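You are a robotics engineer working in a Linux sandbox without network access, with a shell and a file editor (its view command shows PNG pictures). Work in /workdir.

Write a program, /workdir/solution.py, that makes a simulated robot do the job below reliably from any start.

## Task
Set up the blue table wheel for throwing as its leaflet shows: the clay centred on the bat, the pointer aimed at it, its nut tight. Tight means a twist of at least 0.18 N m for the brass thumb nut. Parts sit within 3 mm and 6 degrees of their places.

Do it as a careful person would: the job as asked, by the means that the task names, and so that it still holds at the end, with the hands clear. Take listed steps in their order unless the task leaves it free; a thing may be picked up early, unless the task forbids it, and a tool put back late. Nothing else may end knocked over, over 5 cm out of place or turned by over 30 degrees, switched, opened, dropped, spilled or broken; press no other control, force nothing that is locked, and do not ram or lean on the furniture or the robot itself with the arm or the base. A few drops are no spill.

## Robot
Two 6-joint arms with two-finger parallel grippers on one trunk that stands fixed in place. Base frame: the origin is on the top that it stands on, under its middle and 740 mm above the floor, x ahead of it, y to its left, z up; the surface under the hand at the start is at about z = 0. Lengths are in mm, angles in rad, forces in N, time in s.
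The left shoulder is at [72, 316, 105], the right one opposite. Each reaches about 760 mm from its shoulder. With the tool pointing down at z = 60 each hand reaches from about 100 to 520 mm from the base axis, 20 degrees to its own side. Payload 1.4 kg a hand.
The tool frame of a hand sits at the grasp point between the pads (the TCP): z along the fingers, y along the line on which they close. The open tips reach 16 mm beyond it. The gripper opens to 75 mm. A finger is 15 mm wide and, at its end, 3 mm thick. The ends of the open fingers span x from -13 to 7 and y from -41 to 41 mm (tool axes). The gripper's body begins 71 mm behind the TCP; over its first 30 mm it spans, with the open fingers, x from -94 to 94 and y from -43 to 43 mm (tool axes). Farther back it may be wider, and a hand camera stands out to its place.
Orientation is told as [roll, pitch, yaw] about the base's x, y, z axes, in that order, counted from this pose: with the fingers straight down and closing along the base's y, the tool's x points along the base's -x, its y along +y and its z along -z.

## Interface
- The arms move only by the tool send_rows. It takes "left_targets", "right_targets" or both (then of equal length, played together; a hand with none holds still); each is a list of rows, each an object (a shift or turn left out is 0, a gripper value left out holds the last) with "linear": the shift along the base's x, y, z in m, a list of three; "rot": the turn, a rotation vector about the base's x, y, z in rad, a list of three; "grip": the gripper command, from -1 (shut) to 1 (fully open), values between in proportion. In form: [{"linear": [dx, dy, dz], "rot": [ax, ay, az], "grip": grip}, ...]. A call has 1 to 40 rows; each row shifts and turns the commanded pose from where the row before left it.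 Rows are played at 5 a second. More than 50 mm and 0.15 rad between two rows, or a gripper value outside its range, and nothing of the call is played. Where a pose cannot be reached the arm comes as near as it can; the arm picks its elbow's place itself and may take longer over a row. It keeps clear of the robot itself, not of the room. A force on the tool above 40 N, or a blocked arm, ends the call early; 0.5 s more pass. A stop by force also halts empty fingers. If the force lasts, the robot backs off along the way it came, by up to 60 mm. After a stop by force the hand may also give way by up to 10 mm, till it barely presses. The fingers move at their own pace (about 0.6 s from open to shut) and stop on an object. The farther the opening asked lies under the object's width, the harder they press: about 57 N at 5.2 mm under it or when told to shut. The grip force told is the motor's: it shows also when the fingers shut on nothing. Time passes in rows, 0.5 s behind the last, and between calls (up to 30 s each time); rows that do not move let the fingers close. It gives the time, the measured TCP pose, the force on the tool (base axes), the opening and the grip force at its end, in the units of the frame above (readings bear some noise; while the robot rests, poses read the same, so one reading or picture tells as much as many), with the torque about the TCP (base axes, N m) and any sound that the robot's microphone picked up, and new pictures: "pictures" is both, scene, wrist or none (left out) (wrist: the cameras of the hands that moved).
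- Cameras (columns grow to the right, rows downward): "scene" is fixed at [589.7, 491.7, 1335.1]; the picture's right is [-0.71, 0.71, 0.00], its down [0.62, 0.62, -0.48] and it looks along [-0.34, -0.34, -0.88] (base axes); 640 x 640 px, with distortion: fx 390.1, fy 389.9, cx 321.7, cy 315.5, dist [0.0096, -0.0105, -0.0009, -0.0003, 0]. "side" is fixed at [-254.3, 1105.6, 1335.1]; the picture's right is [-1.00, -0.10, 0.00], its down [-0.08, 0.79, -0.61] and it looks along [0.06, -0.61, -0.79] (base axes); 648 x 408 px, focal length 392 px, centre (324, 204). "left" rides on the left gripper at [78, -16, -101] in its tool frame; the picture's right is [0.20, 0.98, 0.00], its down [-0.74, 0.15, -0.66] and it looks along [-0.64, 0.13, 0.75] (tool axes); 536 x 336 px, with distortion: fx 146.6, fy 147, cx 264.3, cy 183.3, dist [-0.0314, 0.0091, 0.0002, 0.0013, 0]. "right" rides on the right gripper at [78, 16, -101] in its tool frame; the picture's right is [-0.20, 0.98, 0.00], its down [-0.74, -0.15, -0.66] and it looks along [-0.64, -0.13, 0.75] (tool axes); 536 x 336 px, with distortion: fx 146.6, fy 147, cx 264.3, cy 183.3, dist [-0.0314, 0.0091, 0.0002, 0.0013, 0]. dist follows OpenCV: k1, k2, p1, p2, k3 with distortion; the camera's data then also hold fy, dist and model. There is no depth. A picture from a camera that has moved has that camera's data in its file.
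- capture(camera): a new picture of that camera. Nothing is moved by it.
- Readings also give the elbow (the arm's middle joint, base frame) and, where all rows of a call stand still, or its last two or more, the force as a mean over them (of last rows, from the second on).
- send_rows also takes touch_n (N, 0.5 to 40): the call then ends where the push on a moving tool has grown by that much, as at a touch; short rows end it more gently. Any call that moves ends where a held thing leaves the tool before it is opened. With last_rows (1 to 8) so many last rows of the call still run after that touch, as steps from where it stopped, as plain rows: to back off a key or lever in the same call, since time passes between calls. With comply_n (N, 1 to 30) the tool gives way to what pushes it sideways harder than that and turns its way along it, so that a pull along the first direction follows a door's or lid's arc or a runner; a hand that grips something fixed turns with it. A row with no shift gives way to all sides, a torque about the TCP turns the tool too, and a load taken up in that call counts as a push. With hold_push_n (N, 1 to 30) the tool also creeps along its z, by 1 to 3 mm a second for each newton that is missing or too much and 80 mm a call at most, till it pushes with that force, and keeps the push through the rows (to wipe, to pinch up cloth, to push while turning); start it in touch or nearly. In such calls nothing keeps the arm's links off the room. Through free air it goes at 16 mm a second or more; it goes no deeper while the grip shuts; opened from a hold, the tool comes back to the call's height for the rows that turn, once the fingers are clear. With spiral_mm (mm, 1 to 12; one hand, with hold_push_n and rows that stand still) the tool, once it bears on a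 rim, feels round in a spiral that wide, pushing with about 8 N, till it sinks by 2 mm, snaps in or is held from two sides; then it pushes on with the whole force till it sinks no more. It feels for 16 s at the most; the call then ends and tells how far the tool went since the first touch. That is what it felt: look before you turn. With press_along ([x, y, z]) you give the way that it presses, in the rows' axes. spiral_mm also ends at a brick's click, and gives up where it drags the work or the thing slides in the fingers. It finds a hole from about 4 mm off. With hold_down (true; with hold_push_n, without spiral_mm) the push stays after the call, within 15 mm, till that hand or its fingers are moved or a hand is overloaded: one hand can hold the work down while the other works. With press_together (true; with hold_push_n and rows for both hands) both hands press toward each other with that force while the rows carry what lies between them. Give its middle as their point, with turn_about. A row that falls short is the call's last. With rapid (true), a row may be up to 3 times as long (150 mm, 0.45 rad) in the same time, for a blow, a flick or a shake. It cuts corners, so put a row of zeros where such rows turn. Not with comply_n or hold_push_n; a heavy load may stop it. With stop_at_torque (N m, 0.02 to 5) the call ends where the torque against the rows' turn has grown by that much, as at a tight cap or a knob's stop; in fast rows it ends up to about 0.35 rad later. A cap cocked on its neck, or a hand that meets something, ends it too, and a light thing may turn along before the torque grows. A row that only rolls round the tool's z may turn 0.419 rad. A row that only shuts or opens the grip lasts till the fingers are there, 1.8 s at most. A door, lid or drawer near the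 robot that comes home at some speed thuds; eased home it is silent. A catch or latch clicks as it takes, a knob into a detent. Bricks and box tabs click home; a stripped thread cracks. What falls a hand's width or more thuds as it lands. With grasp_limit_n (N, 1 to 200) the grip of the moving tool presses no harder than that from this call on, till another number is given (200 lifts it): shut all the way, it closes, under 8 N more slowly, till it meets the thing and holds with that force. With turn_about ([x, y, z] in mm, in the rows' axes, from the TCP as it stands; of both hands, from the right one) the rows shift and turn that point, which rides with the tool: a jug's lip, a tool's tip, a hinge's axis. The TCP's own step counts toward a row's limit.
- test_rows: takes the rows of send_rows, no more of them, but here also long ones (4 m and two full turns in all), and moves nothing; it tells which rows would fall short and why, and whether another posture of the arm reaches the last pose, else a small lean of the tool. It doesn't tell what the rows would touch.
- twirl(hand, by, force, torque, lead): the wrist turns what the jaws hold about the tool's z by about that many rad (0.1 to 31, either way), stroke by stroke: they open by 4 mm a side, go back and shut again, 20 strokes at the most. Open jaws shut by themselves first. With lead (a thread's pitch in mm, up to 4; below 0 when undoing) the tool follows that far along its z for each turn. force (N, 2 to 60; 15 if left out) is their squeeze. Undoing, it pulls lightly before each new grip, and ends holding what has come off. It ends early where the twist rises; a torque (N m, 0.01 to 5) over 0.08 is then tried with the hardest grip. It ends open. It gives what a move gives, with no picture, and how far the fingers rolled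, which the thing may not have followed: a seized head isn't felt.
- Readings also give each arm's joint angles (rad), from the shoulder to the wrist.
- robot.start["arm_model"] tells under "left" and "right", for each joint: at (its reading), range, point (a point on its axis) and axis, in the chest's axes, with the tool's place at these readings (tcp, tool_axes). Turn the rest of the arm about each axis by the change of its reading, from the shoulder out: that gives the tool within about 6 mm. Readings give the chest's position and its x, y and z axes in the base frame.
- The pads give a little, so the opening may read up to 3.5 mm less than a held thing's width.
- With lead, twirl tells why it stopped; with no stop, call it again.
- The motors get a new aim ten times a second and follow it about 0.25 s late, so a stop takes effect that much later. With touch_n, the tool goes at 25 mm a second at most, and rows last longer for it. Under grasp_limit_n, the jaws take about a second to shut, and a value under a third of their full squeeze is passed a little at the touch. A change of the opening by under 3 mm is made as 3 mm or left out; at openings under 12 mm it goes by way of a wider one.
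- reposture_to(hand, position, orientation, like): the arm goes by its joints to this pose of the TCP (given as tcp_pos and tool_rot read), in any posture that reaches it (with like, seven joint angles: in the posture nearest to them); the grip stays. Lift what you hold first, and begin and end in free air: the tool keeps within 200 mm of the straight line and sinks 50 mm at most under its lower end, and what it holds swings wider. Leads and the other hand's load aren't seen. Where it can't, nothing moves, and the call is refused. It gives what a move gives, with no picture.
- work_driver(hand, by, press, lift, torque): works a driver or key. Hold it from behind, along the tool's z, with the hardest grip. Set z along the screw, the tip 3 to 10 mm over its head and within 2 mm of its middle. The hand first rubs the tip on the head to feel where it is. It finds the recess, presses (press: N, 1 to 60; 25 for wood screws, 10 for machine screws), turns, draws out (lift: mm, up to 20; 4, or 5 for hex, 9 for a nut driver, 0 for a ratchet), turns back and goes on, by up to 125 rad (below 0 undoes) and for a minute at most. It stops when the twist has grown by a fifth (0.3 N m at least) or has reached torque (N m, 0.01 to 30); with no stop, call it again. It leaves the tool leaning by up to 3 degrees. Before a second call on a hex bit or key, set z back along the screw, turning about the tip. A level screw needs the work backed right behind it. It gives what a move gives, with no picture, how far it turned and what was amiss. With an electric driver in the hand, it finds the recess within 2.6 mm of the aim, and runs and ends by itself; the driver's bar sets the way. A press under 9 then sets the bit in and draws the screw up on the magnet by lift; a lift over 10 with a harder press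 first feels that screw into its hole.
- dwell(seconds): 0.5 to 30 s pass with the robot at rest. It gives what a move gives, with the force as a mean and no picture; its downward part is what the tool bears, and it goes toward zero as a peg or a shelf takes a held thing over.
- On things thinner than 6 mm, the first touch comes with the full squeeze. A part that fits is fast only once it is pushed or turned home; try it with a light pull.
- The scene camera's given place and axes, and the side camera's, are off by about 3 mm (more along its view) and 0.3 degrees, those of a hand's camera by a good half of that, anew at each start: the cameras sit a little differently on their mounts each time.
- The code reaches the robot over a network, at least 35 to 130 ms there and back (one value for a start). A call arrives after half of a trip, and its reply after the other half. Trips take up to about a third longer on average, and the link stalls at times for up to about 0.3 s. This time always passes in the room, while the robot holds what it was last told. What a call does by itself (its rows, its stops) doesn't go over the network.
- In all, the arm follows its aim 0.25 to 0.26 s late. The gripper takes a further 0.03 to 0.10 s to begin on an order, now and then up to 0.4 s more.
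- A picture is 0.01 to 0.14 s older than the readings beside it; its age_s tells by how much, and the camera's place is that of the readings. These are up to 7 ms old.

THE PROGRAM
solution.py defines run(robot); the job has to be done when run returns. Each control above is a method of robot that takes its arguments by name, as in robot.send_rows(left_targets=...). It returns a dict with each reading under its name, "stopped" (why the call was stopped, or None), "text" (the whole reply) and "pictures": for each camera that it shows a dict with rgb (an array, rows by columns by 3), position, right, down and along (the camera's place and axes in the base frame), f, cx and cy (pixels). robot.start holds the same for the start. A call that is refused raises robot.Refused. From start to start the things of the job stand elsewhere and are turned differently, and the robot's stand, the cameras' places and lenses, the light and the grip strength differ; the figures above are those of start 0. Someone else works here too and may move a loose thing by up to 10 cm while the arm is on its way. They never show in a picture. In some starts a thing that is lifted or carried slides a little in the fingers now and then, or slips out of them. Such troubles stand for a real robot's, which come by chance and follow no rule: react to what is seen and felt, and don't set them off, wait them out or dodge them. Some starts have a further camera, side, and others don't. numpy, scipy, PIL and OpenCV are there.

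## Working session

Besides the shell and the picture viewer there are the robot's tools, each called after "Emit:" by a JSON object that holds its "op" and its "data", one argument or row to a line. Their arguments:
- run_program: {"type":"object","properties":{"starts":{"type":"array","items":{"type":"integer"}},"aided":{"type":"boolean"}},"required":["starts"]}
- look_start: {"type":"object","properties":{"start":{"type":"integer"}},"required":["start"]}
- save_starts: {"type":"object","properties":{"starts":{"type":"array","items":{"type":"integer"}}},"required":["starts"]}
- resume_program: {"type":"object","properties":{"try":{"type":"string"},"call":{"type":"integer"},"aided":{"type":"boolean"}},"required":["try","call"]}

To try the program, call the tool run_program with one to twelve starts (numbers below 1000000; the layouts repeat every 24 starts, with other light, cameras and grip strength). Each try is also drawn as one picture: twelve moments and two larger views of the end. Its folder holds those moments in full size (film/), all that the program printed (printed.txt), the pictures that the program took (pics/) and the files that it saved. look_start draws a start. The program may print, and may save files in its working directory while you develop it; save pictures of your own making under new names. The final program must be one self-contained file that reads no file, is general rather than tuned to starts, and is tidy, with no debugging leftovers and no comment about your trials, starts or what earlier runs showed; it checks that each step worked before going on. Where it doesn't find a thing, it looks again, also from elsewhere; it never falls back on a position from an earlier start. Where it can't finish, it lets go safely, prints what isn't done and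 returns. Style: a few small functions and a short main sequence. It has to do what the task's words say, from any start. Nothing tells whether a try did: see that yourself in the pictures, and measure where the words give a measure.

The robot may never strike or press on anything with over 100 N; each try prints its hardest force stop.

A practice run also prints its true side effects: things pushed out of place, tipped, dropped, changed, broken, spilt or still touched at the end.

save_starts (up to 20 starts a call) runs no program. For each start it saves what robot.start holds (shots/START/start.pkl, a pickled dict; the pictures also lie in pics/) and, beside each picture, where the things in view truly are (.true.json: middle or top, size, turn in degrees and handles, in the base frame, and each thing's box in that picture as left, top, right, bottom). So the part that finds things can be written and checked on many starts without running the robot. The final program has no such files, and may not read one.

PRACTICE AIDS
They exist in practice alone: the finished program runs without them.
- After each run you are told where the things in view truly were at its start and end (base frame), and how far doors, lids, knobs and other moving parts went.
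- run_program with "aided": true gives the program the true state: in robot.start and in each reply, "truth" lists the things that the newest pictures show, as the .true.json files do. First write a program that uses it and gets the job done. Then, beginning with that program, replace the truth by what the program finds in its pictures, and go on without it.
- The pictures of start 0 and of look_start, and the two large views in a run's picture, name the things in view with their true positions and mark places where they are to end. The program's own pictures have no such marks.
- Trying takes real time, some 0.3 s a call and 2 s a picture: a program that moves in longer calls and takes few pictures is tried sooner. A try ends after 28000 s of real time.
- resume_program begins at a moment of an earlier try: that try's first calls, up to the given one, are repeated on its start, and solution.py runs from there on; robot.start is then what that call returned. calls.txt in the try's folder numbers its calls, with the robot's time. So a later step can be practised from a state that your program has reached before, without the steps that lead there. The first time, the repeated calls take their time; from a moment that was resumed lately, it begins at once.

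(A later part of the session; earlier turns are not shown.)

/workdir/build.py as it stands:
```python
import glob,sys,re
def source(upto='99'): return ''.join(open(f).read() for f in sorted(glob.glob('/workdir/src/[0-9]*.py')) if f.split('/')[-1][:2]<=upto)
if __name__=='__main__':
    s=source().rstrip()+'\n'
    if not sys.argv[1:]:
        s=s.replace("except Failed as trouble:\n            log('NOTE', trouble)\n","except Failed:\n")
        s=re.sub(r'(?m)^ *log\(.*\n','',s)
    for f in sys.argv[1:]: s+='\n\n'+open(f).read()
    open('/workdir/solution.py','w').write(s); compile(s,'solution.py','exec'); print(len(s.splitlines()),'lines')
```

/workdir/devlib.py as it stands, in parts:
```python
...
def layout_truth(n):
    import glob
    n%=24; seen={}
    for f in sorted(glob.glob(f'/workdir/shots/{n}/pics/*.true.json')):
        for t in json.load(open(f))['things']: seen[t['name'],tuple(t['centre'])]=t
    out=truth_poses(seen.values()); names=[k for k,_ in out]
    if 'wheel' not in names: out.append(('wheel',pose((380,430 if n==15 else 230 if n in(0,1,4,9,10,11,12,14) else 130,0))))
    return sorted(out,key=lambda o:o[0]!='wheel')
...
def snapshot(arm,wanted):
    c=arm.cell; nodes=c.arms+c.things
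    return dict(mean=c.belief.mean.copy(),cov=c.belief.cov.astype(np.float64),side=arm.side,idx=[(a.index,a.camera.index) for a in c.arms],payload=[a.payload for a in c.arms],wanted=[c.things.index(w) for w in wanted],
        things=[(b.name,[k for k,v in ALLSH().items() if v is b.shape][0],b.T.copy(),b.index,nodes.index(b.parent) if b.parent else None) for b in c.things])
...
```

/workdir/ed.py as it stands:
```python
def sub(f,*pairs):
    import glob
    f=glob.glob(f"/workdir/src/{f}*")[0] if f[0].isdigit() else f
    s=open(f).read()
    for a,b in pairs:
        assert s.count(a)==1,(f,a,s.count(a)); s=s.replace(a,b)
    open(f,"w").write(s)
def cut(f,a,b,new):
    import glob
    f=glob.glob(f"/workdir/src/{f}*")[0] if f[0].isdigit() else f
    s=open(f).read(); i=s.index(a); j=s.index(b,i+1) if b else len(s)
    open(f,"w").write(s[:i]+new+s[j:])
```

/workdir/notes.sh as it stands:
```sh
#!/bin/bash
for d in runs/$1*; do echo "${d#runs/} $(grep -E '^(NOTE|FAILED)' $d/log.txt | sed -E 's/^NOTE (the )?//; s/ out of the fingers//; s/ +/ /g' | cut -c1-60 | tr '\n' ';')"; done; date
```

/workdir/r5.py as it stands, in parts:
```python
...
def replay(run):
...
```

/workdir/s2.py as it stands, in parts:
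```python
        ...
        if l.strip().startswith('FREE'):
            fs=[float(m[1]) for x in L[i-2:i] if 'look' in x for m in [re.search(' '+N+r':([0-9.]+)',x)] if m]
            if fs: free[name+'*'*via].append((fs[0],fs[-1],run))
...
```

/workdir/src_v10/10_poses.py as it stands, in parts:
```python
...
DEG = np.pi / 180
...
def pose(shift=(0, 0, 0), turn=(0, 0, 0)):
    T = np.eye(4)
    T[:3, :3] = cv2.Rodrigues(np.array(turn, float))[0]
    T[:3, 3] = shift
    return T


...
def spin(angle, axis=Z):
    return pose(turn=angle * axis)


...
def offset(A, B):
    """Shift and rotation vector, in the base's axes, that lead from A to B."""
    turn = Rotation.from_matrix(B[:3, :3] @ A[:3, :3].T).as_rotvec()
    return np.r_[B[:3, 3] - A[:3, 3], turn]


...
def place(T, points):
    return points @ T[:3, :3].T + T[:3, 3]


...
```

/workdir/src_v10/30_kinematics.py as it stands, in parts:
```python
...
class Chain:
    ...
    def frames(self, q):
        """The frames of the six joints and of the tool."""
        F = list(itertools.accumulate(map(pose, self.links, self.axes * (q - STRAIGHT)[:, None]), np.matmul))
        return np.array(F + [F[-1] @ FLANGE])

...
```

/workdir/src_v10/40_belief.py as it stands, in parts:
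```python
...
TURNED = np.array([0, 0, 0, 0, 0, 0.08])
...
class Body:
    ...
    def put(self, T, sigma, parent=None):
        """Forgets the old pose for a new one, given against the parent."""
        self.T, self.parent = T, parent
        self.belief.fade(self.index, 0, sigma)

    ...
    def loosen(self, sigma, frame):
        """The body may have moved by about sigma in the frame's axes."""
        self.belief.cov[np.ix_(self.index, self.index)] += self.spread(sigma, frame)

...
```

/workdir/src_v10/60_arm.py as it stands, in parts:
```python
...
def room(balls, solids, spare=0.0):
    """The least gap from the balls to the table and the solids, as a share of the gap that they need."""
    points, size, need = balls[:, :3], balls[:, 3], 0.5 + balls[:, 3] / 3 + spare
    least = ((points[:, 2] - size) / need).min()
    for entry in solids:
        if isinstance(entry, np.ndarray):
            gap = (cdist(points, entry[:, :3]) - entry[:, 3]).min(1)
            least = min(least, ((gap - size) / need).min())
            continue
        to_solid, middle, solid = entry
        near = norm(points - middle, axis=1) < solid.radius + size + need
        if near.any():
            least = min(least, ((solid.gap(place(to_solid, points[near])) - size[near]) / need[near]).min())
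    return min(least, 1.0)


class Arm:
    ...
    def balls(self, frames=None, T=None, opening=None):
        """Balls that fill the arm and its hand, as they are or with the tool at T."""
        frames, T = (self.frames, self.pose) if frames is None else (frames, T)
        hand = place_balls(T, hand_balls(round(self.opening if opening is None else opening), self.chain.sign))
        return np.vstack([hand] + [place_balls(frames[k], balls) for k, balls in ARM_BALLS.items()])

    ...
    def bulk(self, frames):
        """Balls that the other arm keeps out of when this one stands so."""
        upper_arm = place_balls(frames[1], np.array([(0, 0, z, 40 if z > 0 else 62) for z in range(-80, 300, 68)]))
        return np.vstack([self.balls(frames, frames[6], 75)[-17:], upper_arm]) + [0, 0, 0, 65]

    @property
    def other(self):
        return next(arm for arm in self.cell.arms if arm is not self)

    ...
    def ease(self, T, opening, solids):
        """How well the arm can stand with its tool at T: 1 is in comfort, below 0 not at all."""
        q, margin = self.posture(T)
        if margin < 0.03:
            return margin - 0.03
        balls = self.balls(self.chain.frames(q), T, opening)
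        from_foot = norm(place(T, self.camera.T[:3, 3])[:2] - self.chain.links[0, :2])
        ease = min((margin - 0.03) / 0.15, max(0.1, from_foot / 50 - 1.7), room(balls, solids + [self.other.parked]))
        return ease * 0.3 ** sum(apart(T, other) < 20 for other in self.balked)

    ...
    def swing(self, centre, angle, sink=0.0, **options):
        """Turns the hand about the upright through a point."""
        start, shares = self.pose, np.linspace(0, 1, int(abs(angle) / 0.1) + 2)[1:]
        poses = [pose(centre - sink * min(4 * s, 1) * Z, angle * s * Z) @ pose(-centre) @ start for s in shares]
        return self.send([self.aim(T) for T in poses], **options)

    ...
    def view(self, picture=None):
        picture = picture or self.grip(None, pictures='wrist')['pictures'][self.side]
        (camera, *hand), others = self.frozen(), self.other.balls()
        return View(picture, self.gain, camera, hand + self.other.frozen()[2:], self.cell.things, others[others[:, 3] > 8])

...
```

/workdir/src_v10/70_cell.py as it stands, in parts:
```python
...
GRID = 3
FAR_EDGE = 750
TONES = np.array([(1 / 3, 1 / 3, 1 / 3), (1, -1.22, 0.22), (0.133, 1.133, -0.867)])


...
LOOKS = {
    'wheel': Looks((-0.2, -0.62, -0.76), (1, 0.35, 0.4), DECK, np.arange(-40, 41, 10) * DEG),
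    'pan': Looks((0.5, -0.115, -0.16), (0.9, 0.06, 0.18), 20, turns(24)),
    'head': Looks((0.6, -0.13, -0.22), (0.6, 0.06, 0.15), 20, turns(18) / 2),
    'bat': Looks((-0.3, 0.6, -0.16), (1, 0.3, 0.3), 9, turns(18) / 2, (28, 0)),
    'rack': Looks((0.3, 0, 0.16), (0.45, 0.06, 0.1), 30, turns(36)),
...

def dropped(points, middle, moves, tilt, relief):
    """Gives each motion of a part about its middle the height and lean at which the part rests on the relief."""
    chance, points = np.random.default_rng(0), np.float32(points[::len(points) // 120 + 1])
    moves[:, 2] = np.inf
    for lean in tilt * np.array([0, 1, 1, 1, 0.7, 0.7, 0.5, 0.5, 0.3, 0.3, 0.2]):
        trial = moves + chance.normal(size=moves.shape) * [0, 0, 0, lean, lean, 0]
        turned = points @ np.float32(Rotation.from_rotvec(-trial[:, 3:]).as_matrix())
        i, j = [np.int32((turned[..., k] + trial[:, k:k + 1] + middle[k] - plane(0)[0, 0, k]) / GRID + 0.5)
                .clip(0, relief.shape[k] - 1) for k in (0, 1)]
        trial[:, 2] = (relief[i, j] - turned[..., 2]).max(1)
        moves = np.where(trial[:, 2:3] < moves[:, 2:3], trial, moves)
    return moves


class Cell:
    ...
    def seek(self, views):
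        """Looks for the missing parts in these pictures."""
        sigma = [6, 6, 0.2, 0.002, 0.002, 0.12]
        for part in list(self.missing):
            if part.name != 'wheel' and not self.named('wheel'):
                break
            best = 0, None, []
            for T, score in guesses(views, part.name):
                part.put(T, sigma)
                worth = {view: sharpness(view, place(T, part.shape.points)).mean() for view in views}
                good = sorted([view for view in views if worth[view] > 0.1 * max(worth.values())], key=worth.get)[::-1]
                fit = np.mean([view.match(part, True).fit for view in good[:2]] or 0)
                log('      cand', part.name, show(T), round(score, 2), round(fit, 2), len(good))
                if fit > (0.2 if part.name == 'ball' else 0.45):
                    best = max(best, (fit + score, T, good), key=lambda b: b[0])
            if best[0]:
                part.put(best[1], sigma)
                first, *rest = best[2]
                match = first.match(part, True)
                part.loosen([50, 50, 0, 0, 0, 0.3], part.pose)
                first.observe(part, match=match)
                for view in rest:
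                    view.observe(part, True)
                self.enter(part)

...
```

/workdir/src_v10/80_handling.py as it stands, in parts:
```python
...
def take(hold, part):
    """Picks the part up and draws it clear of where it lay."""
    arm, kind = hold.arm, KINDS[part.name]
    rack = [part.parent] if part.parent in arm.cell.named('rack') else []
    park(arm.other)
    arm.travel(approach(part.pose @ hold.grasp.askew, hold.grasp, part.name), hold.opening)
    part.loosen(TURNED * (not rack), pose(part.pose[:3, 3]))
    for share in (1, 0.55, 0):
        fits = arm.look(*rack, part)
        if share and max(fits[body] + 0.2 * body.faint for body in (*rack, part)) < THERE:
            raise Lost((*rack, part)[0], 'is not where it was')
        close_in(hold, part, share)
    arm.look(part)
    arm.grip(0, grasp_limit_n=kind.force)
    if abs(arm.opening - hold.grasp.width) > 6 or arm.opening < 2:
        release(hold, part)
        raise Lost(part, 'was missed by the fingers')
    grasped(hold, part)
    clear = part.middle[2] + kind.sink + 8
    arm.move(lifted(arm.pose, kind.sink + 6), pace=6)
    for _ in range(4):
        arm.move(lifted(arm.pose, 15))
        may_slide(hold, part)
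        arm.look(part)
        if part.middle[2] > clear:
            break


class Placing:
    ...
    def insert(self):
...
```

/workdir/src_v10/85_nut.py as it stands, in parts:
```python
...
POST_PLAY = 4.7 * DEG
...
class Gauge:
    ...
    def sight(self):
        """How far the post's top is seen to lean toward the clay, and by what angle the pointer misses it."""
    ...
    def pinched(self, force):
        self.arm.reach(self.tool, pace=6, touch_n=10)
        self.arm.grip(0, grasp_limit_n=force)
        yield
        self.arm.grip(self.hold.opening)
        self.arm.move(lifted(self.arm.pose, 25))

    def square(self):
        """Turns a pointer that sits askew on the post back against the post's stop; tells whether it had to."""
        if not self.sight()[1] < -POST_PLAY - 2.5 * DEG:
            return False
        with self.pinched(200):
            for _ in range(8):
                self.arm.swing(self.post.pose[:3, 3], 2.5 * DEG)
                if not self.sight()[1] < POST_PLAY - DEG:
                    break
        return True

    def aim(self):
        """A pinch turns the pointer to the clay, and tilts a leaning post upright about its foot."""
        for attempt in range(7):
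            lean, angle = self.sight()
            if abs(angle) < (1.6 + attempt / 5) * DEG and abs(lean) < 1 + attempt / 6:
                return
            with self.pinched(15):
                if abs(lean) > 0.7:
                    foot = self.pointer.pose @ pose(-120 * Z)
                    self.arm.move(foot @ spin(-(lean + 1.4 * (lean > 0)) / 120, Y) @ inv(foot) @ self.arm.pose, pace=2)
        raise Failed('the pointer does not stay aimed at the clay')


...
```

```bash
cd /workdir; cat > /tmp/e.py <<'EOF'
import sys; sys.path.insert(0,'/workdir')
from ed import *
sub('85',
("""        if not self.sight()[1] < -POST_PLAY - 2.5 * DEG:
            return False
        with self.pinched(200):
            for _ in range(8):
                self.arm.swing(self.post.pose[:3, 3], 2.5 * DEG)
                if not self.sight()[1] < POST_PLAY - DEG:
                    break
""","""        askew = self.sight()[1] + POST_PLAY
        if not abs(askew) > 2.8 * DEG:
            return False
        with self.pinched(200):
            for _ in range(8):
                self.arm.swing(self.post.pose[:3, 3], -2.5 * DEG * np.sign(askew))
                if not self.sight()[1] * np.sign(askew) > DEG - POST_PLAY:
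                    break
"""),
("""            if abs(angle) < (1.6 + attempt / 5) * DEG and abs(lean) < 1 + attempt / 6:
                return
            with self.pinched(15):
                if abs(lean) > 0.7:
""","""            astray = lean < -2 or lean > 0.5 + attempt / 5
            if abs(angle) < (1.6 + attempt / 5) * DEG and not astray:
                return
            with self.pinched(15):
                if astray:
"""))
sub('60',
("""            gap = (cdist(points, entry[:, :3]) - entry[:, 3]).min(1)
""","""            gap = (cdist(points, entry[:, :3]) - entry[:, 3]).min(1) - np.where(size > 0, 65, 30)
"""),
("""    \"\"\"The least gap from the balls to the table and the solids, as a share of the gap that they need.\"\"\"""",
"""    \"\"\"The least gap from the balls to the table, the solids and another arm's bulk, as a share of the gap that they need.\"\"\""""),
("""        return np.vstack([self.balls(frames, frames[6], 75)[-17:], upper_arm]) + [0, 0, 0, 65]
""","""        return np.vstack([self.balls(frames, frames[6], 75)[-17:], upper_arm])
"""),
("""        from_foot = norm(place(T, self.camera.T[:3, 3])[:2] - self.chain.links[0, :2])
        ease = min((margin - 0.03) / 0.15, max(0.1, from_foot / 50 - 1.7), room(balls, solids + [self.other.parked]))
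""","""        camera, palm = norm((place(T, np.array([self.camera.T[:3, 3], (-44, 0, -75)])) - self.chain.links[0])[:, :2], axis=1)
        off_foot = min(max(0.1, camera / 50 - 1.7), (palm - 140) / 25)
        ease = min((margin - 0.03) / 0.15, off_foot, room(balls, solids + [self.other.parked]))
"""))
sub('70',
("""def dropped(points""","""def match_turned(view, part, T):
    \"\"\"A round rim fits at any heading, so a large part is matched at several, and is left at the best.\"\"\"
    def match(angle):
        part.put(T @ spin(angle), GUESSED)
        return view.match(part, True)
    return match(max((0, 0.25, -0.25, 0.5, -0.5) if part.shape.large else (0,), key=lambda angle: match(angle).fit))


def dropped(points"""),
("""        sigma = [6, 6, 0.2, 0.002, 0.002, 0.12]
""",""),
("part.put(T, sigma)\n                worth","part.put(T, GUESSED)\n                worth"),
("""                part.put(best[1], sigma)
                first, *rest = best[2]
                match = first.match(part, True)
""","""                first, *rest = best[2]
                match = match_turned(first, part, best[1])
"""),
("FAR_EDGE = 750\n","FAR_EDGE = 750\nGUESSED = np.array([6, 6, 0.2, 0.002, 0.002, 0.12])\n"))
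sub('80',("    part.loosen(TURNED * (not rack), pose","    part.loosen(TURNED * (3 if part.shape.large else not rack), pose"))
EOF
python /tmp/e.py; cat > r10.py <<'EOF'
from r5 import *
for run in sys.argv[1:]:
    cell,views=replay(run); tr=layout_truth(int(run.split('start')[1])); out=[]
    for b in cell.things:
        if b.name in dict(tr) and b.name in LOOKS and not b.parent:
            t=min([P for nm,P in tr if nm==b.name],key=lambda P:norm(P[:3,3]-b.pose[:3,3])); v=offset(t,b.pose); e=v[5]/DEG
            e=(e+90)%180-90 if b.name in('head','bat') else 0 if b.name in('ball','nut') else (e+45)%90-45 if b.name=='wheel' else e
            if abs(e)>2 or norm(v[:2])>9: out.append(f'{b.name}{v[:2].round()}{e:.0f}')
    print(run,[b.name for b in cell.missing],*out,flush=True)
EOF
R=$(ls -d runs/061* runs/056* runs/054* runs/052* | sed 's/runs.//'); time (echo $R | tr ' ' '\n' | OMP_NUM_THREADS=1 OPENBLAS_NUM_THREADS=1 xargs -P2 -n6 python r10.py > r10.out 2>&1); cat r10.out | tr '\n' ';'
```

```text
052_start210 [];052_start204 [];052_start205 [] head[ 2. -9.]-0 ball[  3. -10.]0 nut[ 5. -9.]0;052_start211 [] wheel[7. 6.]-0 ball[ 0. 10.]0;052_start212 [] nut[-6. 15.]0;052_start206 [];052_start213 [];052_start207 [];052_start208 [] ball[  3. -10.]0;052_start214 [];052_start215 [];052_start209 [];054_start204 [];054_start228 [];054_start216 [];054_start229 [];054_start230 [];054_start217 [];054_start231 [];054_start223 [];056_start232 [];054_start224 [];056_start233 [];054_start226 [];056_start234 [];056_start240 [];056_start241 [];056_start235 [];056_start242 [];056_start236 [];056_start243 [];056_start237 [];056_start238 [] head[  2. -15.]2 pan[-9. -7.]1 bat[ 6. -8.]1 rack[ 8. -9.]1 ball[ 7. -8.]0 nut[ 9. -6.]0;061_start235 [];056_start239 [] ball[ 5. -8.]0;061_start244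 [];061_start245 [];061_start251 [] pan[-7.  7.]-0 pan[-6.  9.]0 pointer[-6.  7.]-0;061_start246 [];061_start252 [] pan[9. 2.]-1 pointer[ 9. -3.]0;061_start247 [];061_start253 [];061_start248 [];061_start254 [];061_start249 [];061_start250 [];
real	6m49.085s
user	12m52.682s
sys	0m4.492s
```

```bash
cd /workdir; python build.py devhook.py; df -h . | tail -1
```

```text
2137 lines
/dev/vda        252G   22G   60G  28% /
```

Emit:
{"op": "run_program", "data": {
  "starts": [255,256,257,258,259,260,261,262,263,264,265,266]
}}

```text
start 255: the program ran to its end; ended at 1309 s after 692 calls; force stops 0; side effects: none; picture: runs/062_start255/film.png
truly, at the start (base frame, mm): splash pan half middle [311.0, 638.0, 20.0], turned 2.0 degrees; splash pan half middle [338.0, 794.0, 20.0], turned -3.0 degrees; aluminium head middle [298.0, 190.0, 10.0], turned -92.0 degrees; small red bat middle [482.0, 199.0, 33.0], turned -99.0 degrees; stiff clay ball middle [269.0, 36.0, 22.0], turned -124.0 degrees; bat pin middle [361.0, 66.0, 29.0], turned -95.0 degrees; bat pin middle [406.0, 62.0, 29.0], turned -95.0 degrees; gauge post middle [456.0, 58.0, 72.0], turned -95.0 degrees; gauge pointer middle [546.0, 676.0, 8.0], turned -94.0 degrees; brass thumb nut middle [425.0, -6.0, 7.0], turned -86.0 degrees; table wheel middle [380.0, 430.0, 56.0], turned -90.0 degrees; banded barrel middle [360.0, -160.0, 37.0], turned -90.0 degrees; bat rest middle [482.0, 199.0, 14.0], turned -99.0 degrees; clay slug middle [475.0, -155.0, 24.0], turned -90.0 degrees; green yoke middle [430.0, -475.0, 6.0], turned 0.0 degrees; die ring middle [265.0, -160.0, 7.0], turned -90.0 degrees
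truly, at the end (base frame, mm): splash pan half middle [319.0, 429.0, 86.0], turned 90.0 degrees; splash pan half middle [442.0, 429.0, 86.0], turned -90.0 degrees; aluminium head middle [380.0, 430.0, 104.0], turned 90.0 degrees; small red bat middle [381.0, 431.0, 119.0], turned -90.0 degrees; stiff clay ball middle [381.0, 430.0, 145.0], turned -127.0 degrees; bat pin middle [380.0, 372.0, 113.0], turned -90.0 degrees; gauge post middle [482.0, 328.0, 134.0], turned -42.0 degrees; gauge pointer middle [450.0, 359.0, 183.0], turned -45.0 degrees; brass thumb nut middle [482.0, 328.0, 198.0], turned -99.0 degrees; table wheel middle [380.0, 430.0, 56.0], turned -90.0 degrees; green yoke middle [430.0, -475.0, 6.0], turned 0.0 degrees; screw block middle [430.0, -555.0, 18.0], turned -90.0 degrees; catch board middle [300.0, -585.0, 15.0], turned -90.0 degrees; banded barrel middle [360.0, -160.0, 37.0], turned -90.0 degrees; bat rest middle [482.0, 199.0, 14.0], turned -99.0 degrees; die ring middle [265.0, -160.0, 7.0], turned -90.0 degrees

start 256: the program ran to its end; ended at 1074 s after 558 calls; force stops 0; side effects: none; picture: runs/062_start256/film.png
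truly, at the start (base frame, mm): splash pan half middle [293.0, 341.0, 20.0], turned 4.0 degrees; splash pan half middle [379.0, 493.0, 20.0], turned 0.0 degrees; aluminium head middle [317.0, -95.0, 10.0], turned -88.0 degrees; small red bat middle [494.0, -111.0, 33.0], turned -94.0 degrees; stiff clay ball middle [196.0, -193.0, 22.0], turned -92.0 degrees; bat pin middle [355.0, -286.0, 29.0], turned -88.0 degrees; bat pin middle [400.0, -284.0, 29.0], turned -88.0 degrees; gauge post middle [450.0, -283.0, 72.0], turned -88.0 degrees; gauge pointer middle [555.0, 246.0, 8.0], turned -93.0 degrees; brass thumb nut middle [635.0, -212.0, 7.0], turned -91.0 degrees; pin rack middle [405.0, -284.0, 15.0], turned -88.0 degrees; blue bar die middle [416.0, -370.0, 5.0], turned -90.0 degrees; red strap die middle [338.0, -370.0, 5.0], turned -90.0 degrees; white piston middle [495.0, -370.0, 19.0], turned -90.0 degrees; banded barrel middle [360.0, -460.0, 37.0], turned -90.0 degrees; table wheel middle [380.0, 130.0, 56.0], turned -90.0 degrees
truly, at the end (base frame, mm): splash pan half middle [319.0, 129.0, 86.0], turned 90.0 degrees; splash pan half middle [441.0, 129.0, 86.0], turned -90.0 degrees; aluminium head middle [380.0, 130.0, 104.0], turned -89.0 degrees; small red bat middle [380.0, 130.0, 119.0], turned -90.0 degrees; stiff clay ball middle [380.0, 130.0, 145.0], turned -153.0 degrees; bat pin middle [381.0, 72.0, 113.0], turned -78.0 degrees; gauge post middle [482.0, 28.0, 134.0], turned -44.0 degrees; gauge pointer middle [451.0, 59.0, 183.0], turned -45.0 degrees; brass thumb nut middle [482.0, 29.0, 198.0], turned -72.0 degrees; banded barrel middle [360.0, -460.0, 37.0], turned -90.0 degrees; red strap die middle [338.0, -370.0, 5.0], turned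 -90.0 degrees; die ring middle [265.0, -460.0, 7.0], turned -90.0 degrees; yellow coil die middle [260.0, -370.0, 5.0], turned -90.0 degrees; blue bar die middle [416.0, -370.0, 5.0], turned -90.0 degrees; clay slug middle [475.0, -455.0, 24.0], turned -90.0 degrees; pin rack middle [406.0, -284.0, 15.0], turned -88.0 degrees

start 257: the program ran to its end; ended at 1270 s after 651 calls; force stops 0; side effects: none; picture: runs/062_start257/film.png
truly, at the start (base frame, mm): splash pan half middle [374.0, 356.0, 20.0], turned 2.0 degrees; splash pan half middle [380.0, 499.0, 20.0], turned 0.0 degrees; aluminium head middle [314.0, -98.0, 10.0], turned -98.0 degrees; small red bat middle [498.0, -102.0, 33.0], turned -90.0 degrees; stiff clay ball middle [296.0, -267.0, 22.0], turned -81.0 degrees; bat pin middle [375.0, -252.0, 29.0], turned -93.0 degrees; bat pin middle [420.0, -255.0, 29.0], turned -93.0 degrees; gauge post middle [469.0, -258.0, 72.0], turned -93.0 degrees; gauge pointer middle [561.0, 326.0, 8.0], turned -97.0 degrees; brass thumb nut middle [535.0, -214.0, 7.0], turned -120.0 degrees; pin rack middle [424.0, -255.0, 15.0], turned -93.0 degrees; blue bar die middle [416.0, -370.0, 5.0], turned -90.0 degrees; red strap die middle [338.0, -370.0, 5.0], turned -90.0 degrees; white piston middle [495.0, -370.0, 19.0], turned -90.0 degrees; table wheel middle [380.0, 130.0, 56.0], turned -90.0 degrees; banded barrel middle [360.0, -460.0, 37.0], turned -90.0 degrees
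truly, at the end (base frame, mm): splash pan half middle [319.0, 129.0, 86.0], turned 91.0 degrees; splash pan half middle [441.0, 131.0, 86.0], turned -89.0 degrees; aluminium head middle [380.0, 130.0, 104.0], turned -91.0 degrees; small red bat middle [379.0, 129.0, 119.0], turned -91.0 degrees; stiff clay ball middle [378.0, 130.0, 145.0], turned -75.0 degrees; bat pin middle [378.0, 72.0, 113.0], turned -76.0 degrees; gauge post middle [482.0, 28.0, 134.0], turned -45.0 degrees; gauge pointer middle [451.0, 59.0, 183.0], turned -45.0 degrees; brass thumb nut middle [482.0, 28.0, 198.0], turned -96.0 degrees; banded barrel middle [360.0, -460.0, 37.0], turned -90.0 degrees; red strap die middle [338.0, -370.0, 5.0], turned -90.0 degrees; die ring middle [265.0, -460.0, 7.0], turned -90.0 degrees; yellow coil die middle [260.0, -370.0, 5.0], turned -90.0 degrees; blue bar die middle [416.0, -370.0, 5.0], turned -90.0 degrees; clay slug middle [475.0, -455.0, 24.0], turned -90.0 degrees; white piston middle [495.0, -370.0, 19.0], turned -90.0 degrees

start 258: the program ran to its end; ended at 1442 s after 678 calls; force stops 0; side effects: none; picture: runs/062_start258/film.png
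truly, at the start (base frame, mm): splash pan half middle [321.0, 343.0, 20.0], turned -2.0 degrees; splash pan half middle [357.0, 495.0, 20.0], turned -3.0 degrees; aluminium head middle [313.0, -101.0, 10.0], turned -98.0 degrees; small red bat middle [498.0, -102.0, 33.0], turned -90.0 degrees; stiff clay ball middle [152.0, -203.0, 22.0], turned -108.0 degrees; bat pin middle [363.0, -268.0, 29.0], turned -96.0 degrees; bat pin middle [407.0, -272.0, 29.0], turned -96.0 degrees; gauge post middle [457.0, -277.0, 72.0], turned -96.0 degrees; gauge pointer middle [552.0, 283.0, 8.0], turned -103.0 degrees; brass thumb nut middle [650.0, -221.0, 7.0], turned -111.0 degrees; pin rack middle [412.0, -273.0, 15.0], turned -96.0 degrees; blue bar die middle [416.0, -370.0, 5.0], turned -90.0 degrees; red strap die middle [338.0, -370.0, 5.0], turned -90.0 degrees; white piston middle [495.0, -370.0, 19.0], turned -90.0 degrees; table wheel middle [380.0, 130.0, 56.0], turned -90.0 degrees; banded barrel middle [360.0, -460.0, 37.0], turned -90.0 degrees
truly, at the end (base frame, mm): splash pan half middle [319.0, 129.0, 86.0], turned 90.0 degrees; splash pan half middle [440.0, 131.0, 86.0], turned -90.0 degrees; aluminium head middle [380.0, 130.0, 104.0], turned -90.0 degrees; small red bat middle [379.0, 130.0, 119.0], turned -90.0 degrees; stiff clay ball middle [379.0, 131.0, 145.0], turned -69.0 degrees; bat pin middle [379.0, 73.0, 113.0], turned -60.0 degrees; gauge post middle [482.0, 29.0, 134.0], turned -47.0 degrees; gauge pointer middle [449.0, 60.0, 183.0], turned -45.0 degrees; brass thumb nut middle [481.0, 29.0, 198.0], turned -94.0 degrees; banded barrel middle [360.0, -460.0, 37.0], turned -90.0 degrees; red strap die middle [338.0, -370.0, 5.0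], turned -90.0 degrees; die ring middle [265.0, -460.0, 7.0], turned -90.0 degrees; yellow coil die middle [260.0, -370.0, 5.0], turned -90.0 degrees; blue bar die middle [416.0, -370.0, 5.0], turned -90.0 degrees; clay slug middle [475.0, -455.0, 24.0], turned -90.0 degrees; pin rack middle [413.0, -272.0, 15.0], turned -97.0 degrees

start 259: the program ran to its end; ended at 1316 s after 668 calls; force stops 0; side effects: none; picture: runs/062_start259/film.png
truly, at the start (base frame, mm): splash pan half middle [390.0, 349.0, 20.0], turned 1.0 degrees; splash pan half middle [385.0, 495.0, 20.0], turned 0.0 degrees; aluminium head middle [303.0, -110.0, 10.0], turned -80.0 degrees; small red bat middle [498.0, -102.0, 33.0], turned -90.0 degrees; stiff clay ball middle [174.0, -243.0, 22.0], turned -99.0 degrees; bat pin middle [368.0, -266.0, 29.0], turned -107.0 degrees; bat pin middle [411.0, -279.0, 29.0], turned -107.0 degrees; gauge post middle [459.0, -293.0, 72.0], turned -107.0 degrees; gauge pointer middle [546.0, 410.0, 8.0], turned -86.0 degrees; brass thumb nut middle [635.0, -146.0, 7.0], turned -80.0 degrees; pin rack middle [416.0, -280.0, 15.0], turned -107.0 degrees; blue bar die middle [416.0, -370.0, 5.0], turned -90.0 degrees; red strap die middle [338.0, -370.0, 5.0], turned -90.0 degrees; white piston middle [495.0, -370.0, 19.0], turned -90.0 degrees; table wheel middle [380.0, 130.0, 56.0], turned -90.0 degrees; banded barrel middle [360.0, -460.0, 37.0], turned -90.0 degrees
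truly, at the end (base frame, mm): splash pan half middle [319.0, 130.0, 86.0], turned 90.0 degrees; splash pan half middle [442.0, 129.0, 86.0], turned -90.0 degrees; aluminium head middle [380.0, 130.0, 104.0], turned -89.0 degrees; small red bat middle [379.0, 131.0, 119.0], turned -89.0 degrees; stiff clay ball middle [379.0, 131.0, 145.0], turned -48.0 degrees; bat pin middle [380.0, 73.0, 113.0], turned -75.0 degrees; gauge post middle [482.0, 29.0, 134.0], turned -48.0 degrees; gauge pointer middle [450.0, 61.0, 183.0], turned -46.0 degrees; brass thumb nut middle [481.0, 29.0, 198.0], turned -65.0 degrees; banded barrel middle [360.0, -460.0, 37.0], turned -90.0 degrees; red strap die middle [338.0, -370.0, 5.0], turned -90.0 degrees; die ring middle [265.0, -460.0, 7.0], turned -90.0 degrees; yellow coil die middle [260.0, -370.0, 5.0], turned -90.0 degrees; blue bar die middle [416.0, -370.0, 5.0], turned -90.0 degrees; clay slug middle [475.0, -455.0, 24.0], turned -90.0 degrees; pin rack middle [415.0, -280.0, 15.0], turned -107.0 degrees

start 260: the program ran to its end; ended at 1174 s after 665 calls; force stops 0; side effects: none; picture: runs/062_start260/film.png
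truly, at the start (base frame, mm): splash pan half middle [344.0, 340.0, 20.0], turned -1.0 degrees; splash pan half middle [341.0, 493.0, 20.0], turned -2.0 degrees; aluminium head middle [307.0, -99.0, 10.0], turned -78.0 degrees; small red bat middle [498.0, -102.0, 33.0], turned -90.0 degrees; stiff clay ball middle [248.0, -247.0, 22.0], turned -76.0 degrees; bat pin middle [360.0, -263.0, 29.0], turned -88.0 degrees; bat pin middle [405.0, -262.0, 29.0], turned -88.0 degrees; gauge post middle [455.0, -260.0, 72.0], turned -88.0 degrees; gauge pointer middle [551.0, 281.0, 8.0], turned -99.0 degrees; brass thumb nut middle [517.0, -264.0, 7.0], turned -66.0 degrees; pin rack middle [410.0, -262.0, 15.0], turned -88.0 degrees; blue bar die middle [416.0, -370.0, 5.0], turned -90.0 degrees; red strap die middle [338.0, -370.0, 5.0], turned -90.0 degrees; white piston middle [495.0, -370.0, 19.0], turned -90.0 degrees; table wheel middle [380.0, 130.0, 56.0], turned -90.0 degrees; banded barrel middle [360.0, -460.0, 37.0], turned -90.0 degrees
truly, at the end (base frame, mm): splash pan half middle [319.0, 129.0, 86.0], turned 90.0 degrees; splash pan half middle [441.0, 131.0, 86.0], turned -90.0 degrees; aluminium head middle [380.0, 130.0, 104.0], turned -91.0 degrees; small red bat middle [380.0, 131.0, 119.0], turned -91.0 degrees; stiff clay ball middle [379.0, 131.0, 145.0], turned -78.0 degrees; bat pin middle [379.0, 72.0, 113.0], turned -61.0 degrees; gauge post middle [482.0, 28.0, 134.0], turned -43.0 degrees; gauge pointer middle [451.0, 60.0, 183.0], turned -45.0 degrees; brass thumb nut middle [482.0, 28.0, 198.0], turned -126.0 degrees; banded barrel middle [360.0, -460.0, 37.0], turned -90.0 degrees; red strap die middle [338.0, -370.0, 5.0], turned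 -90.0 degrees; die ring middle [265.0, -460.0, 7.0], turned -90.0 degrees; yellow coil die middle [260.0, -370.0, 5.0], turned -90.0 degrees; blue bar die middle [416.0, -370.0, 5.0], turned -90.0 degrees; clay slug middle [475.0, -455.0, 24.0], turned -90.0 degrees; white piston middle [495.0, -370.0, 19.0], turned -90.0 degrees

start 261: the program ran to its end; ended at 995 s after 567 calls; force stops 0; side effects: none; picture: runs/062_start261/film.png
truly, at the start (base frame, mm): splash pan half middle [334.0, 350.0, 20.0], turned 6.0 degrees; splash pan half middle [380.0, 499.0, 20.0], turned 0.0 degrees; aluminium head middle [299.0, -113.0, 10.0], turned -87.0 degrees; small red bat middle [498.0, -102.0, 33.0], turned -90.0 degrees; stiff clay ball middle [246.0, -285.0, 22.0], turned -117.0 degrees; bat pin middle [359.0, -266.0, 29.0], turned -90.0 degrees; bat pin middle [404.0, -266.0, 29.0], turned -90.0 degrees; gauge post middle [454.0, -266.0, 72.0], turned -90.0 degrees; gauge pointer middle [531.0, 359.0, 8.0], turned -73.0 degrees; brass thumb nut middle [553.0, -280.0, 7.0], turned -60.0 degrees; pin rack middle [409.0, -266.0, 15.0], turned -90.0 degrees; blue bar die middle [416.0, -370.0, 5.0], turned -90.0 degrees; red strap die middle [338.0, -370.0, 5.0], turned -90.0 degrees; white piston middle [495.0, -370.0, 19.0], turned -90.0 degrees; banded barrel middle [360.0, -460.0, 37.0], turned -90.0 degrees; table wheel middle [380.0, 130.0, 56.0], turned -90.0 degrees
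truly, at the end (base frame, mm): splash pan half middle [319.0, 129.0, 86.0], turned 90.0 degrees; splash pan half middle [441.0, 131.0, 86.0], turned -90.0 degrees; aluminium head middle [380.0, 130.0, 104.0], turned -90.0 degrees; small red bat middle [379.0, 130.0, 119.0], turned -90.0 degrees; stiff clay ball middle [379.0, 130.0, 145.0], turned -112.0 degrees; bat pin middle [380.0, 72.0, 113.0], turned -72.0 degrees; gauge post middle [482.0, 28.0, 134.0], turned -43.0 degrees; gauge pointer middle [450.0, 60.0, 183.0], turned -45.0 degrees; brass thumb nut middle [481.0, 29.0, 198.0], turned -30.0 degrees; banded barrel middle [360.0, -460.0, 37.0], turned -90.0 degrees; red strap die middle [338.0, -370.0, 5.0], turned -90.0 degrees; die ring middle [265.0, -460.0, 7.0], turned -90.0 degrees; yellow coil die middle [260.0, -370.0, 5.0], turned -90.0 degrees; blue bar die middle [416.0, -370.0, 5.0], turned -90.0 degrees; clay slug middle [475.0, -455.0, 24.0], turned -90.0 degrees; pin rack middle [409.0, -266.0, 15.0], turned -90.0 degrees

start 262: the program ran to its end; ended at 1119 s after 607 calls; force stops 0; side effects: none; picture: runs/062_start262/film.png
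truly, at the start (base frame, mm): splash pan half middle [369.0, 340.0, 20.0], turned 3.0 degrees; splash pan half middle [382.0, 503.0, 20.0], turned 0.0 degrees; aluminium head middle [219.0, -108.0, 10.0], turned -78.0 degrees; small red bat middle [492.0, -116.0, 33.0], turned -92.0 degrees; stiff clay ball middle [239.0, -264.0, 22.0], turned -95.0 degrees; bat pin middle [348.0, -247.0, 29.0], turned -100.0 degrees; bat pin middle [392.0, -255.0, 29.0], turned -100.0 degrees; gauge post middle [442.0, -264.0, 72.0], turned -100.0 degrees; gauge pointer middle [535.0, 356.0, 8.0], turned -99.0 degrees; brass thumb nut middle [563.0, -265.0, 7.0], turned -93.0 degrees; pin rack middle [397.0, -256.0, 15.0], turned -100.0 degrees; blue bar die middle [416.0, -370.0, 5.0], turned -90.0 degrees; red strap die middle [338.0, -370.0, 5.0], turned -90.0 degrees; white piston middle [495.0, -370.0, 19.0], turned -90.0 degrees; table wheel middle [380.0, 130.0, 56.0], turned -90.0 degrees; banded barrel middle [360.0, -460.0, 37.0], turned -90.0 degrees
truly, at the end (base frame, mm): splash pan half middle [319.0, 129.0, 86.0], turned 90.0 degrees; splash pan half middle [441.0, 131.0, 86.0], turned -90.0 degrees; aluminium head middle [380.0, 130.0, 104.0], turned -90.0 degrees; small red bat middle [379.0, 131.0, 119.0], turned -90.0 degrees; stiff clay ball middle [380.0, 132.0, 145.0], turned -127.0 degrees; bat pin middle [380.0, 73.0, 113.0], turned -73.0 degrees; gauge post middle [481.0, 29.0, 134.0], turned -45.0 degrees; gauge pointer middle [449.0, 61.0, 183.0], turned -45.0 degrees; brass thumb nut middle [480.0, 30.0, 198.0], turned -119.0 degrees; banded barrel middle [360.0, -460.0, 37.0], turned -90.0 degrees; red strap die middle [338.0, -370.0, 5.0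], turned -90.0 degrees; die ring middle [265.0, -460.0, 7.0], turned -90.0 degrees; yellow coil die middle [260.0, -370.0, 5.0], turned -90.0 degrees; blue bar die middle [416.0, -370.0, 5.0], turned -90.0 degrees; clay slug middle [475.0, -455.0, 24.0], turned -90.0 degrees; pin rack middle [397.0, -256.0, 15.0], turned -100.0 degrees

start 263: the program ran to its end; ended at 1345 s after 730 calls; force stops 0; side effects: none; picture: runs/062_start263/film.png
truly, at the start (base frame, mm): splash pan half middle [383.0, 352.0, 20.0], turned -2.0 degrees; splash pan half middle [369.0, 505.0, 20.0], turned 1.0 degrees; aluminium head middle [320.0, -93.0, 10.0], turned -84.0 degrees; small red bat middle [498.0, -102.0, 33.0], turned -90.0 degrees; stiff clay ball middle [132.0, -174.0, 22.0], turned -70.0 degrees; bat pin middle [337.0, -265.0, 29.0], turned -94.0 degrees; bat pin middle [382.0, -268.0, 29.0], turned -94.0 degrees; gauge post middle [431.0, -272.0, 72.0], turned -94.0 degrees; gauge pointer middle [556.0, 395.0, 8.0], turned -91.0 degrees; brass thumb nut middle [498.0, -221.0, 7.0], turned -95.0 degrees; pin rack middle [387.0, -268.0, 15.0], turned -94.0 degrees; blue bar die middle [416.0, -370.0, 5.0], turned -90.0 degrees; red strap die middle [338.0, -370.0, 5.0], turned -90.0 degrees; white piston middle [495.0, -370.0, 19.0], turned -90.0 degrees; table wheel middle [380.0, 130.0, 56.0], turned -90.0 degrees; banded barrel middle [360.0, -460.0, 37.0], turned -90.0 degrees
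truly, at the end (base frame, mm): splash pan half middle [319.0, 129.0, 86.0], turned 90.0 degrees; splash pan half middle [441.0, 131.0, 86.0], turned -90.0 degrees; aluminium head middle [380.0, 130.0, 104.0], turned -90.0 degrees; small red bat middle [380.0, 131.0, 119.0], turned -90.0 degrees; stiff clay ball middle [379.0, 130.0, 145.0], turned -39.0 degrees; bat pin middle [380.0, 73.0, 113.0], turned -75.0 degrees; gauge post middle [482.0, 28.0, 134.0], turned -45.0 degrees; gauge pointer middle [450.0, 59.0, 183.0], turned -45.0 degrees; brass thumb nut middle [482.0, 29.0, 198.0], turned -74.0 degrees; banded barrel middle [360.0, -460.0, 37.0], turned -90.0 degrees; red strap die middle [338.0, -370.0, 5.0], turned -90.0 degrees; die ring middle [265.0, -460.0, 7.0], turned -90.0 degrees; yellow coil die middle [260.0, -370.0, 5.0], turned -90.0 degrees; blue bar die middle [416.0, -370.0, 5.0], turned -90.0 degrees; clay slug middle [475.0, -455.0, 24.0], turned -90.0 degrees; pin rack middle [386.0, -268.0, 15.0], turned -95.0 degrees

start 264: the program ran to its end; ended at 1225 s after 623 calls; force stops 0; side effects: none; picture: runs/062_start264/film.png
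truly, at the start (base frame, mm): splash pan half middle [353.0, 448.0, 20.0], turned 0.0 degrees; splash pan half middle [371.0, 597.0, 20.0], turned -5.0 degrees; aluminium head middle [253.0, -2.0, 10.0], turned -90.0 degrees; small red bat middle [487.0, 1.0, 33.0], turned -95.0 degrees; stiff clay ball middle [177.0, -139.0, 22.0], turned -86.0 degrees; bat pin middle [353.0, -144.0, 29.0], turned -92.0 degrees; bat pin middle [398.0, -146.0, 29.0], turned -92.0 degrees; gauge post middle [448.0, -148.0, 72.0], turned -92.0 degrees; gauge pointer middle [557.0, 488.0, 8.0], turned -95.0 degrees; brass thumb nut middle [407.0, -208.0, 7.0], turned -108.0 degrees; banded barrel middle [360.0, -360.0, 37.0], turned -90.0 degrees; blue bar die middle [416.0, -270.0, 5.0], turned -90.0 degrees; red strap die middle [338.0, -270.0, 5.0], turned -90.0 degrees; clay slug middle [475.0, -355.0, 24.0], turned -90.0 degrees; white piston middle [495.0, -270.0, 19.0], turned -90.0 degrees; pin rack middle [403.0, -146.0, 15.0], turned -92.0 degrees
truly, at the end (base frame, mm): splash pan half middle [319.0, 230.0, 86.0], turned 90.0 degrees; splash pan half middle [441.0, 229.0, 86.0], turned -90.0 degrees; aluminium head middle [380.0, 230.0, 104.0], turned -90.0 degrees; small red bat middle [382.0, 230.0, 119.0], turned 90.0 degrees; stiff clay ball middle [381.0, 229.0, 145.0], turned 9.0 degrees; bat pin middle [381.0, 288.0, 113.0], turned -58.0 degrees; bat pin middle [381.0, 172.0, 113.0], turned -91.0 degrees; gauge post middle [482.0, 128.0, 134.0], turned -43.0 degrees; gauge pointer middle [450.0, 159.0, 183.0], turned -45.0 degrees; brass thumb nut middle [482.0, 128.0, 198.0], turned -86.0 degrees; banded barrel middle [360.0, -360.0, 37.0], turned -90.0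 degrees; die ring middle [265.0, -360.0, 7.0], turned -90.0 degrees; clay slug middle [475.0, -355.0, 24.0], turned -90.0 degrees; red strap die middle [338.0, -270.0, 5.0], turned -90.0 degrees; table wheel middle [380.0, 230.0, 56.0], turned -90.0 degrees; yellow coil die middle [260.0, -270.0, 5.0], turned -90.0 degrees

start 265: the program ran to its end; ended at 1230 s after 676 calls; force stops 0; side effects: none; picture: runs/062_start265/film.png
truly, at the start (base frame, mm): splash pan half middle [375.0, 437.0, 20.0], turned -1.0 degrees; splash pan half middle [373.0, 587.0, 20.0], turned -4.0 degrees; aluminium head middle [315.0, -14.0, 10.0], turned -92.0 degrees; small red bat middle [491.0, -3.0, 33.0], turned -92.0 degrees; stiff clay ball middle [221.0, -149.0, 22.0], turned -119.0 degrees; bat pin middle [362.0, -183.0, 29.0], turned -75.0 degrees; bat pin middle [405.0, -171.0, 29.0], turned -75.0 degrees; gauge post middle [453.0, -158.0, 72.0], turned -75.0 degrees; gauge pointer middle [538.0, 434.0, 8.0], turned -89.0 degrees; brass thumb nut middle [630.0, -73.0, 7.0], turned -105.0 degrees; table wheel middle [380.0, 230.0, 56.0], turned -90.0 degrees; banded barrel middle [360.0, -360.0, 37.0], turned -90.0 degrees; blue bar die middle [416.0, -270.0, 5.0], turned -90.0 degrees; red strap die middle [338.0, -270.0, 5.0], turned -90.0 degrees; clay slug middle [475.0, -355.0, 24.0], turned -90.0 degrees; white piston middle [495.0, -270.0, 19.0], turned -90.0 degrees
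truly, at the end (base frame, mm): splash pan half middle [319.0, 229.0, 86.0], turned 90.0 degrees; splash pan half middle [441.0, 230.0, 86.0], turned -91.0 degrees; aluminium head middle [380.0, 230.0, 104.0], turned -90.0 degrees; small red bat middle [381.0, 231.0, 119.0], turned -89.0 degrees; stiff clay ball middle [380.0, 229.0, 145.0], turned -27.0 degrees; bat pin middle [381.0, 173.0, 113.0], turned -97.0 degrees; gauge post middle [482.0, 128.0, 134.0], turned -42.0 degrees; gauge pointer middle [450.0, 160.0, 183.0], turned -45.0 degrees; brass thumb nut middle [482.0, 128.0, 198.0], turned -168.0 degrees; banded barrel middle [360.0, -360.0, 37.0], turned -90.0 degrees; die ring middle [265.0, -360.0, 7.0], turned -90.0 degrees; clay slug middle [475.0, -355.0, 24.0], turned -90.0 degrees; red strap die middle [338.0, -270.0, 5.0], turned -90.0 degrees; yellow coil die middle [260.0, -270.0, 5.0], turned -90.0 degrees; blue bar die middle [416.0, -270.0, 5.0], turned -90.0 degrees; table wheel middle [380.0, 230.0, 56.0], turned -90.0 degrees

start 266: the program ran to its end; ended at 1151 s after 640 calls; force stops 0; side effects: none; picture: runs/062_start266/film.png
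truly, at the start (base frame, mm): splash pan half middle [326.0, 354.0, 20.0], turned -1.0 degrees; splash pan half middle [376.0, 508.0, 20.0], turned 0.0 degrees; aluminium head middle [251.0, -102.0, 10.0], turned -82.0 degrees; small red bat middle [496.0, -98.0, 33.0], turned -89.0 degrees; stiff clay ball middle [274.0, -276.0, 22.0], turned -61.0 degrees; bat pin middle [363.0, -255.0, 29.0], turned -83.0 degrees; bat pin middle [408.0, -249.0, 29.0], turned -83.0 degrees; gauge post middle [458.0, -243.0, 72.0], turned -83.0 degrees; gauge pointer middle [493.0, 351.0, 8.0], turned -90.0 degrees; brass thumb nut middle [552.0, -217.0, 7.0], turned -70.0 degrees; pin rack middle [413.0, -249.0, 15.0], turned -83.0 degrees; blue bar die middle [416.0, -370.0, 5.0], turned -90.0 degrees; red strap die middle [338.0, -370.0, 5.0], turned -90.0 degrees; white piston middle [495.0, -370.0, 19.0], turned -90.0 degrees; banded barrel middle [360.0, -460.0, 37.0], turned -90.0 degrees; table wheel middle [380.0, 130.0, 56.0], turned -90.0 degrees
truly, at the end (base frame, mm): splash pan half middle [319.0, 129.0, 86.0], turned 90.0 degrees; splash pan half middle [442.0, 130.0, 86.0], turned -90.0 degrees; aluminium head middle [380.0, 130.0, 104.0], turned -91.0 degrees; small red bat middle [379.0, 131.0, 119.0], turned -91.0 degrees; stiff clay ball middle [378.0, 131.0, 145.0], turned -67.0 degrees; bat pin middle [379.0, 73.0, 113.0], turned -77.0 degrees; gauge post middle [482.0, 29.0, 134.0], turned -43.0 degrees; gauge pointer middle [450.0, 60.0, 183.0], turned -45.0 degrees; brass thumb nut middle [482.0, 29.0, 198.0], turned -37.0 degrees; banded barrel middle [360.0, -460.0, 37.0], turned -90.0 degrees; red strap die middle [338.0, -370.0, 5.0], turned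 -90.0 degrees; die ring middle [265.0, -460.0, 7.0], turned -90.0 degrees; yellow coil die middle [260.0, -370.0, 5.0], turned -90.0 degrees; blue bar die middle [416.0, -370.0, 5.0], turned -90.0 degrees; clay slug middle [475.0, -455.0, 24.0], turned -90.0 degrees; white piston middle [495.0, -370.0, 19.0], turned -90.0 degrees
```

```bash
cd /workdir; ./notes.sh 062; for d in runs/062*; do echo ${d#runs/062_} $(grep CLAY $d/log.txt | sed -E 's/np.float64//g; s/\([0-9.]+\)//g; s/ +/ /g') $(grep AIM $d/log.txt | sed -E 's/.*\[ *//; s/\]//' | awk '{printf "(%.1f,%.1f) ", $1,$6}'); done; cat runs/062*/printed.txt
```

```text
062_start255 head slipped;
062_start256 pin is not where it was put;
062_start257 pointer slipped;
062_start258 ball may have rolled;pointer is not where it was;
062_start259 ball may have rolled;
062_start260 off its seat [-0.57 -1.93 -0.2 -0.27 0.42 -0.11] -0.2;
062_start261 
062_start262 
062_start263 pin slipped;
062_start264 no clear way for the left arm;
062_start265 
062_start266 
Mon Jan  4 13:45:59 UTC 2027
start255 CLAY [, ] [ 0.61 -1.24 0.01] [ 0.82 -0.99 145.25] (-0.2,-6.0) (0.5,-5.3) (-1.1,0.3)
start256 CLAY [, ] [-0.74 -0.48 -0.43] [ -1.04 -0.64 145.14] (-0.5,-4.8) (-0.5,-4.8) (-0.6,-0.3)
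start257 CLAY [, ] [-1.34 -0.63 -0.12] [ -2.09 -1.04 145.63] (-0.8,-3.4) (-0.8,-3.4) (-1.3,-0.5)
start258 CLAY [, ] [-1.12 0.35 -0.59] [ -2.39 0.62 144.8 ] (-0.1,0.6) (-0.3,-2.6) (-0.1,-2.8) (-0.1,-4.9) (0.1,-1.9) (0.7,0.8)
start259 CLAY [, ] [ 0.17 0.24 -0.02] [ -0.61 0.88 145.31] (1.6,7.4) (-0.2,-0.8) (-0.2,-2.8) (-0.7,-5.6) (0.1,-0.8)
start260 CLAY [, ] [-0.44 -0.08 0.03] [ -0.86 0.64 145.65] (-1.4,-6.1) (-1.3,-5.9) (-1.6,-0.1)
start261 CLAY [, ] [ 0.08 0.18 -0.32] [ -0.26 -0.09 145.22] (0.1,-5.5) (0.2,-5.5) (-0.5,-0.3)
start262 CLAY [, ] [-0.2 0.56 -0.02] [ -0.7 1.22 145.46] (-0.7,-2.5) (-0.7,-2.6) (0.6,-0.3)
start263 CLAY [, ] [-1.03 -0.1 -0.07] [ -1.29 0.45 145.39] (1.3,0.3) (1.1,-2.8) (0.8,-5.2) (-0.1,-4.6) (2.7,-0.5) (-0.6,-0.5)
start264 CLAY [, ] [ 0.45 -0.89 0.11] [ 1.12 -1.08 145.47] (-1.0,-6.3) (-1.0,-6.3) (-0.8,-0.5)
start265 CLAY [, ] [ 0.02 -0.46 0.04] [ 0.15 0.22 145.41] (0.3,-6.8) (0.1,-6.6) (0.4,-0.1)
start266 CLAY [, ] [-1.2 0.05 -0.2 ] [ -2.47 0. 145.53] (-0.4,-5.2) (-0.6,-5.4) (-0.7,-0.2)
```

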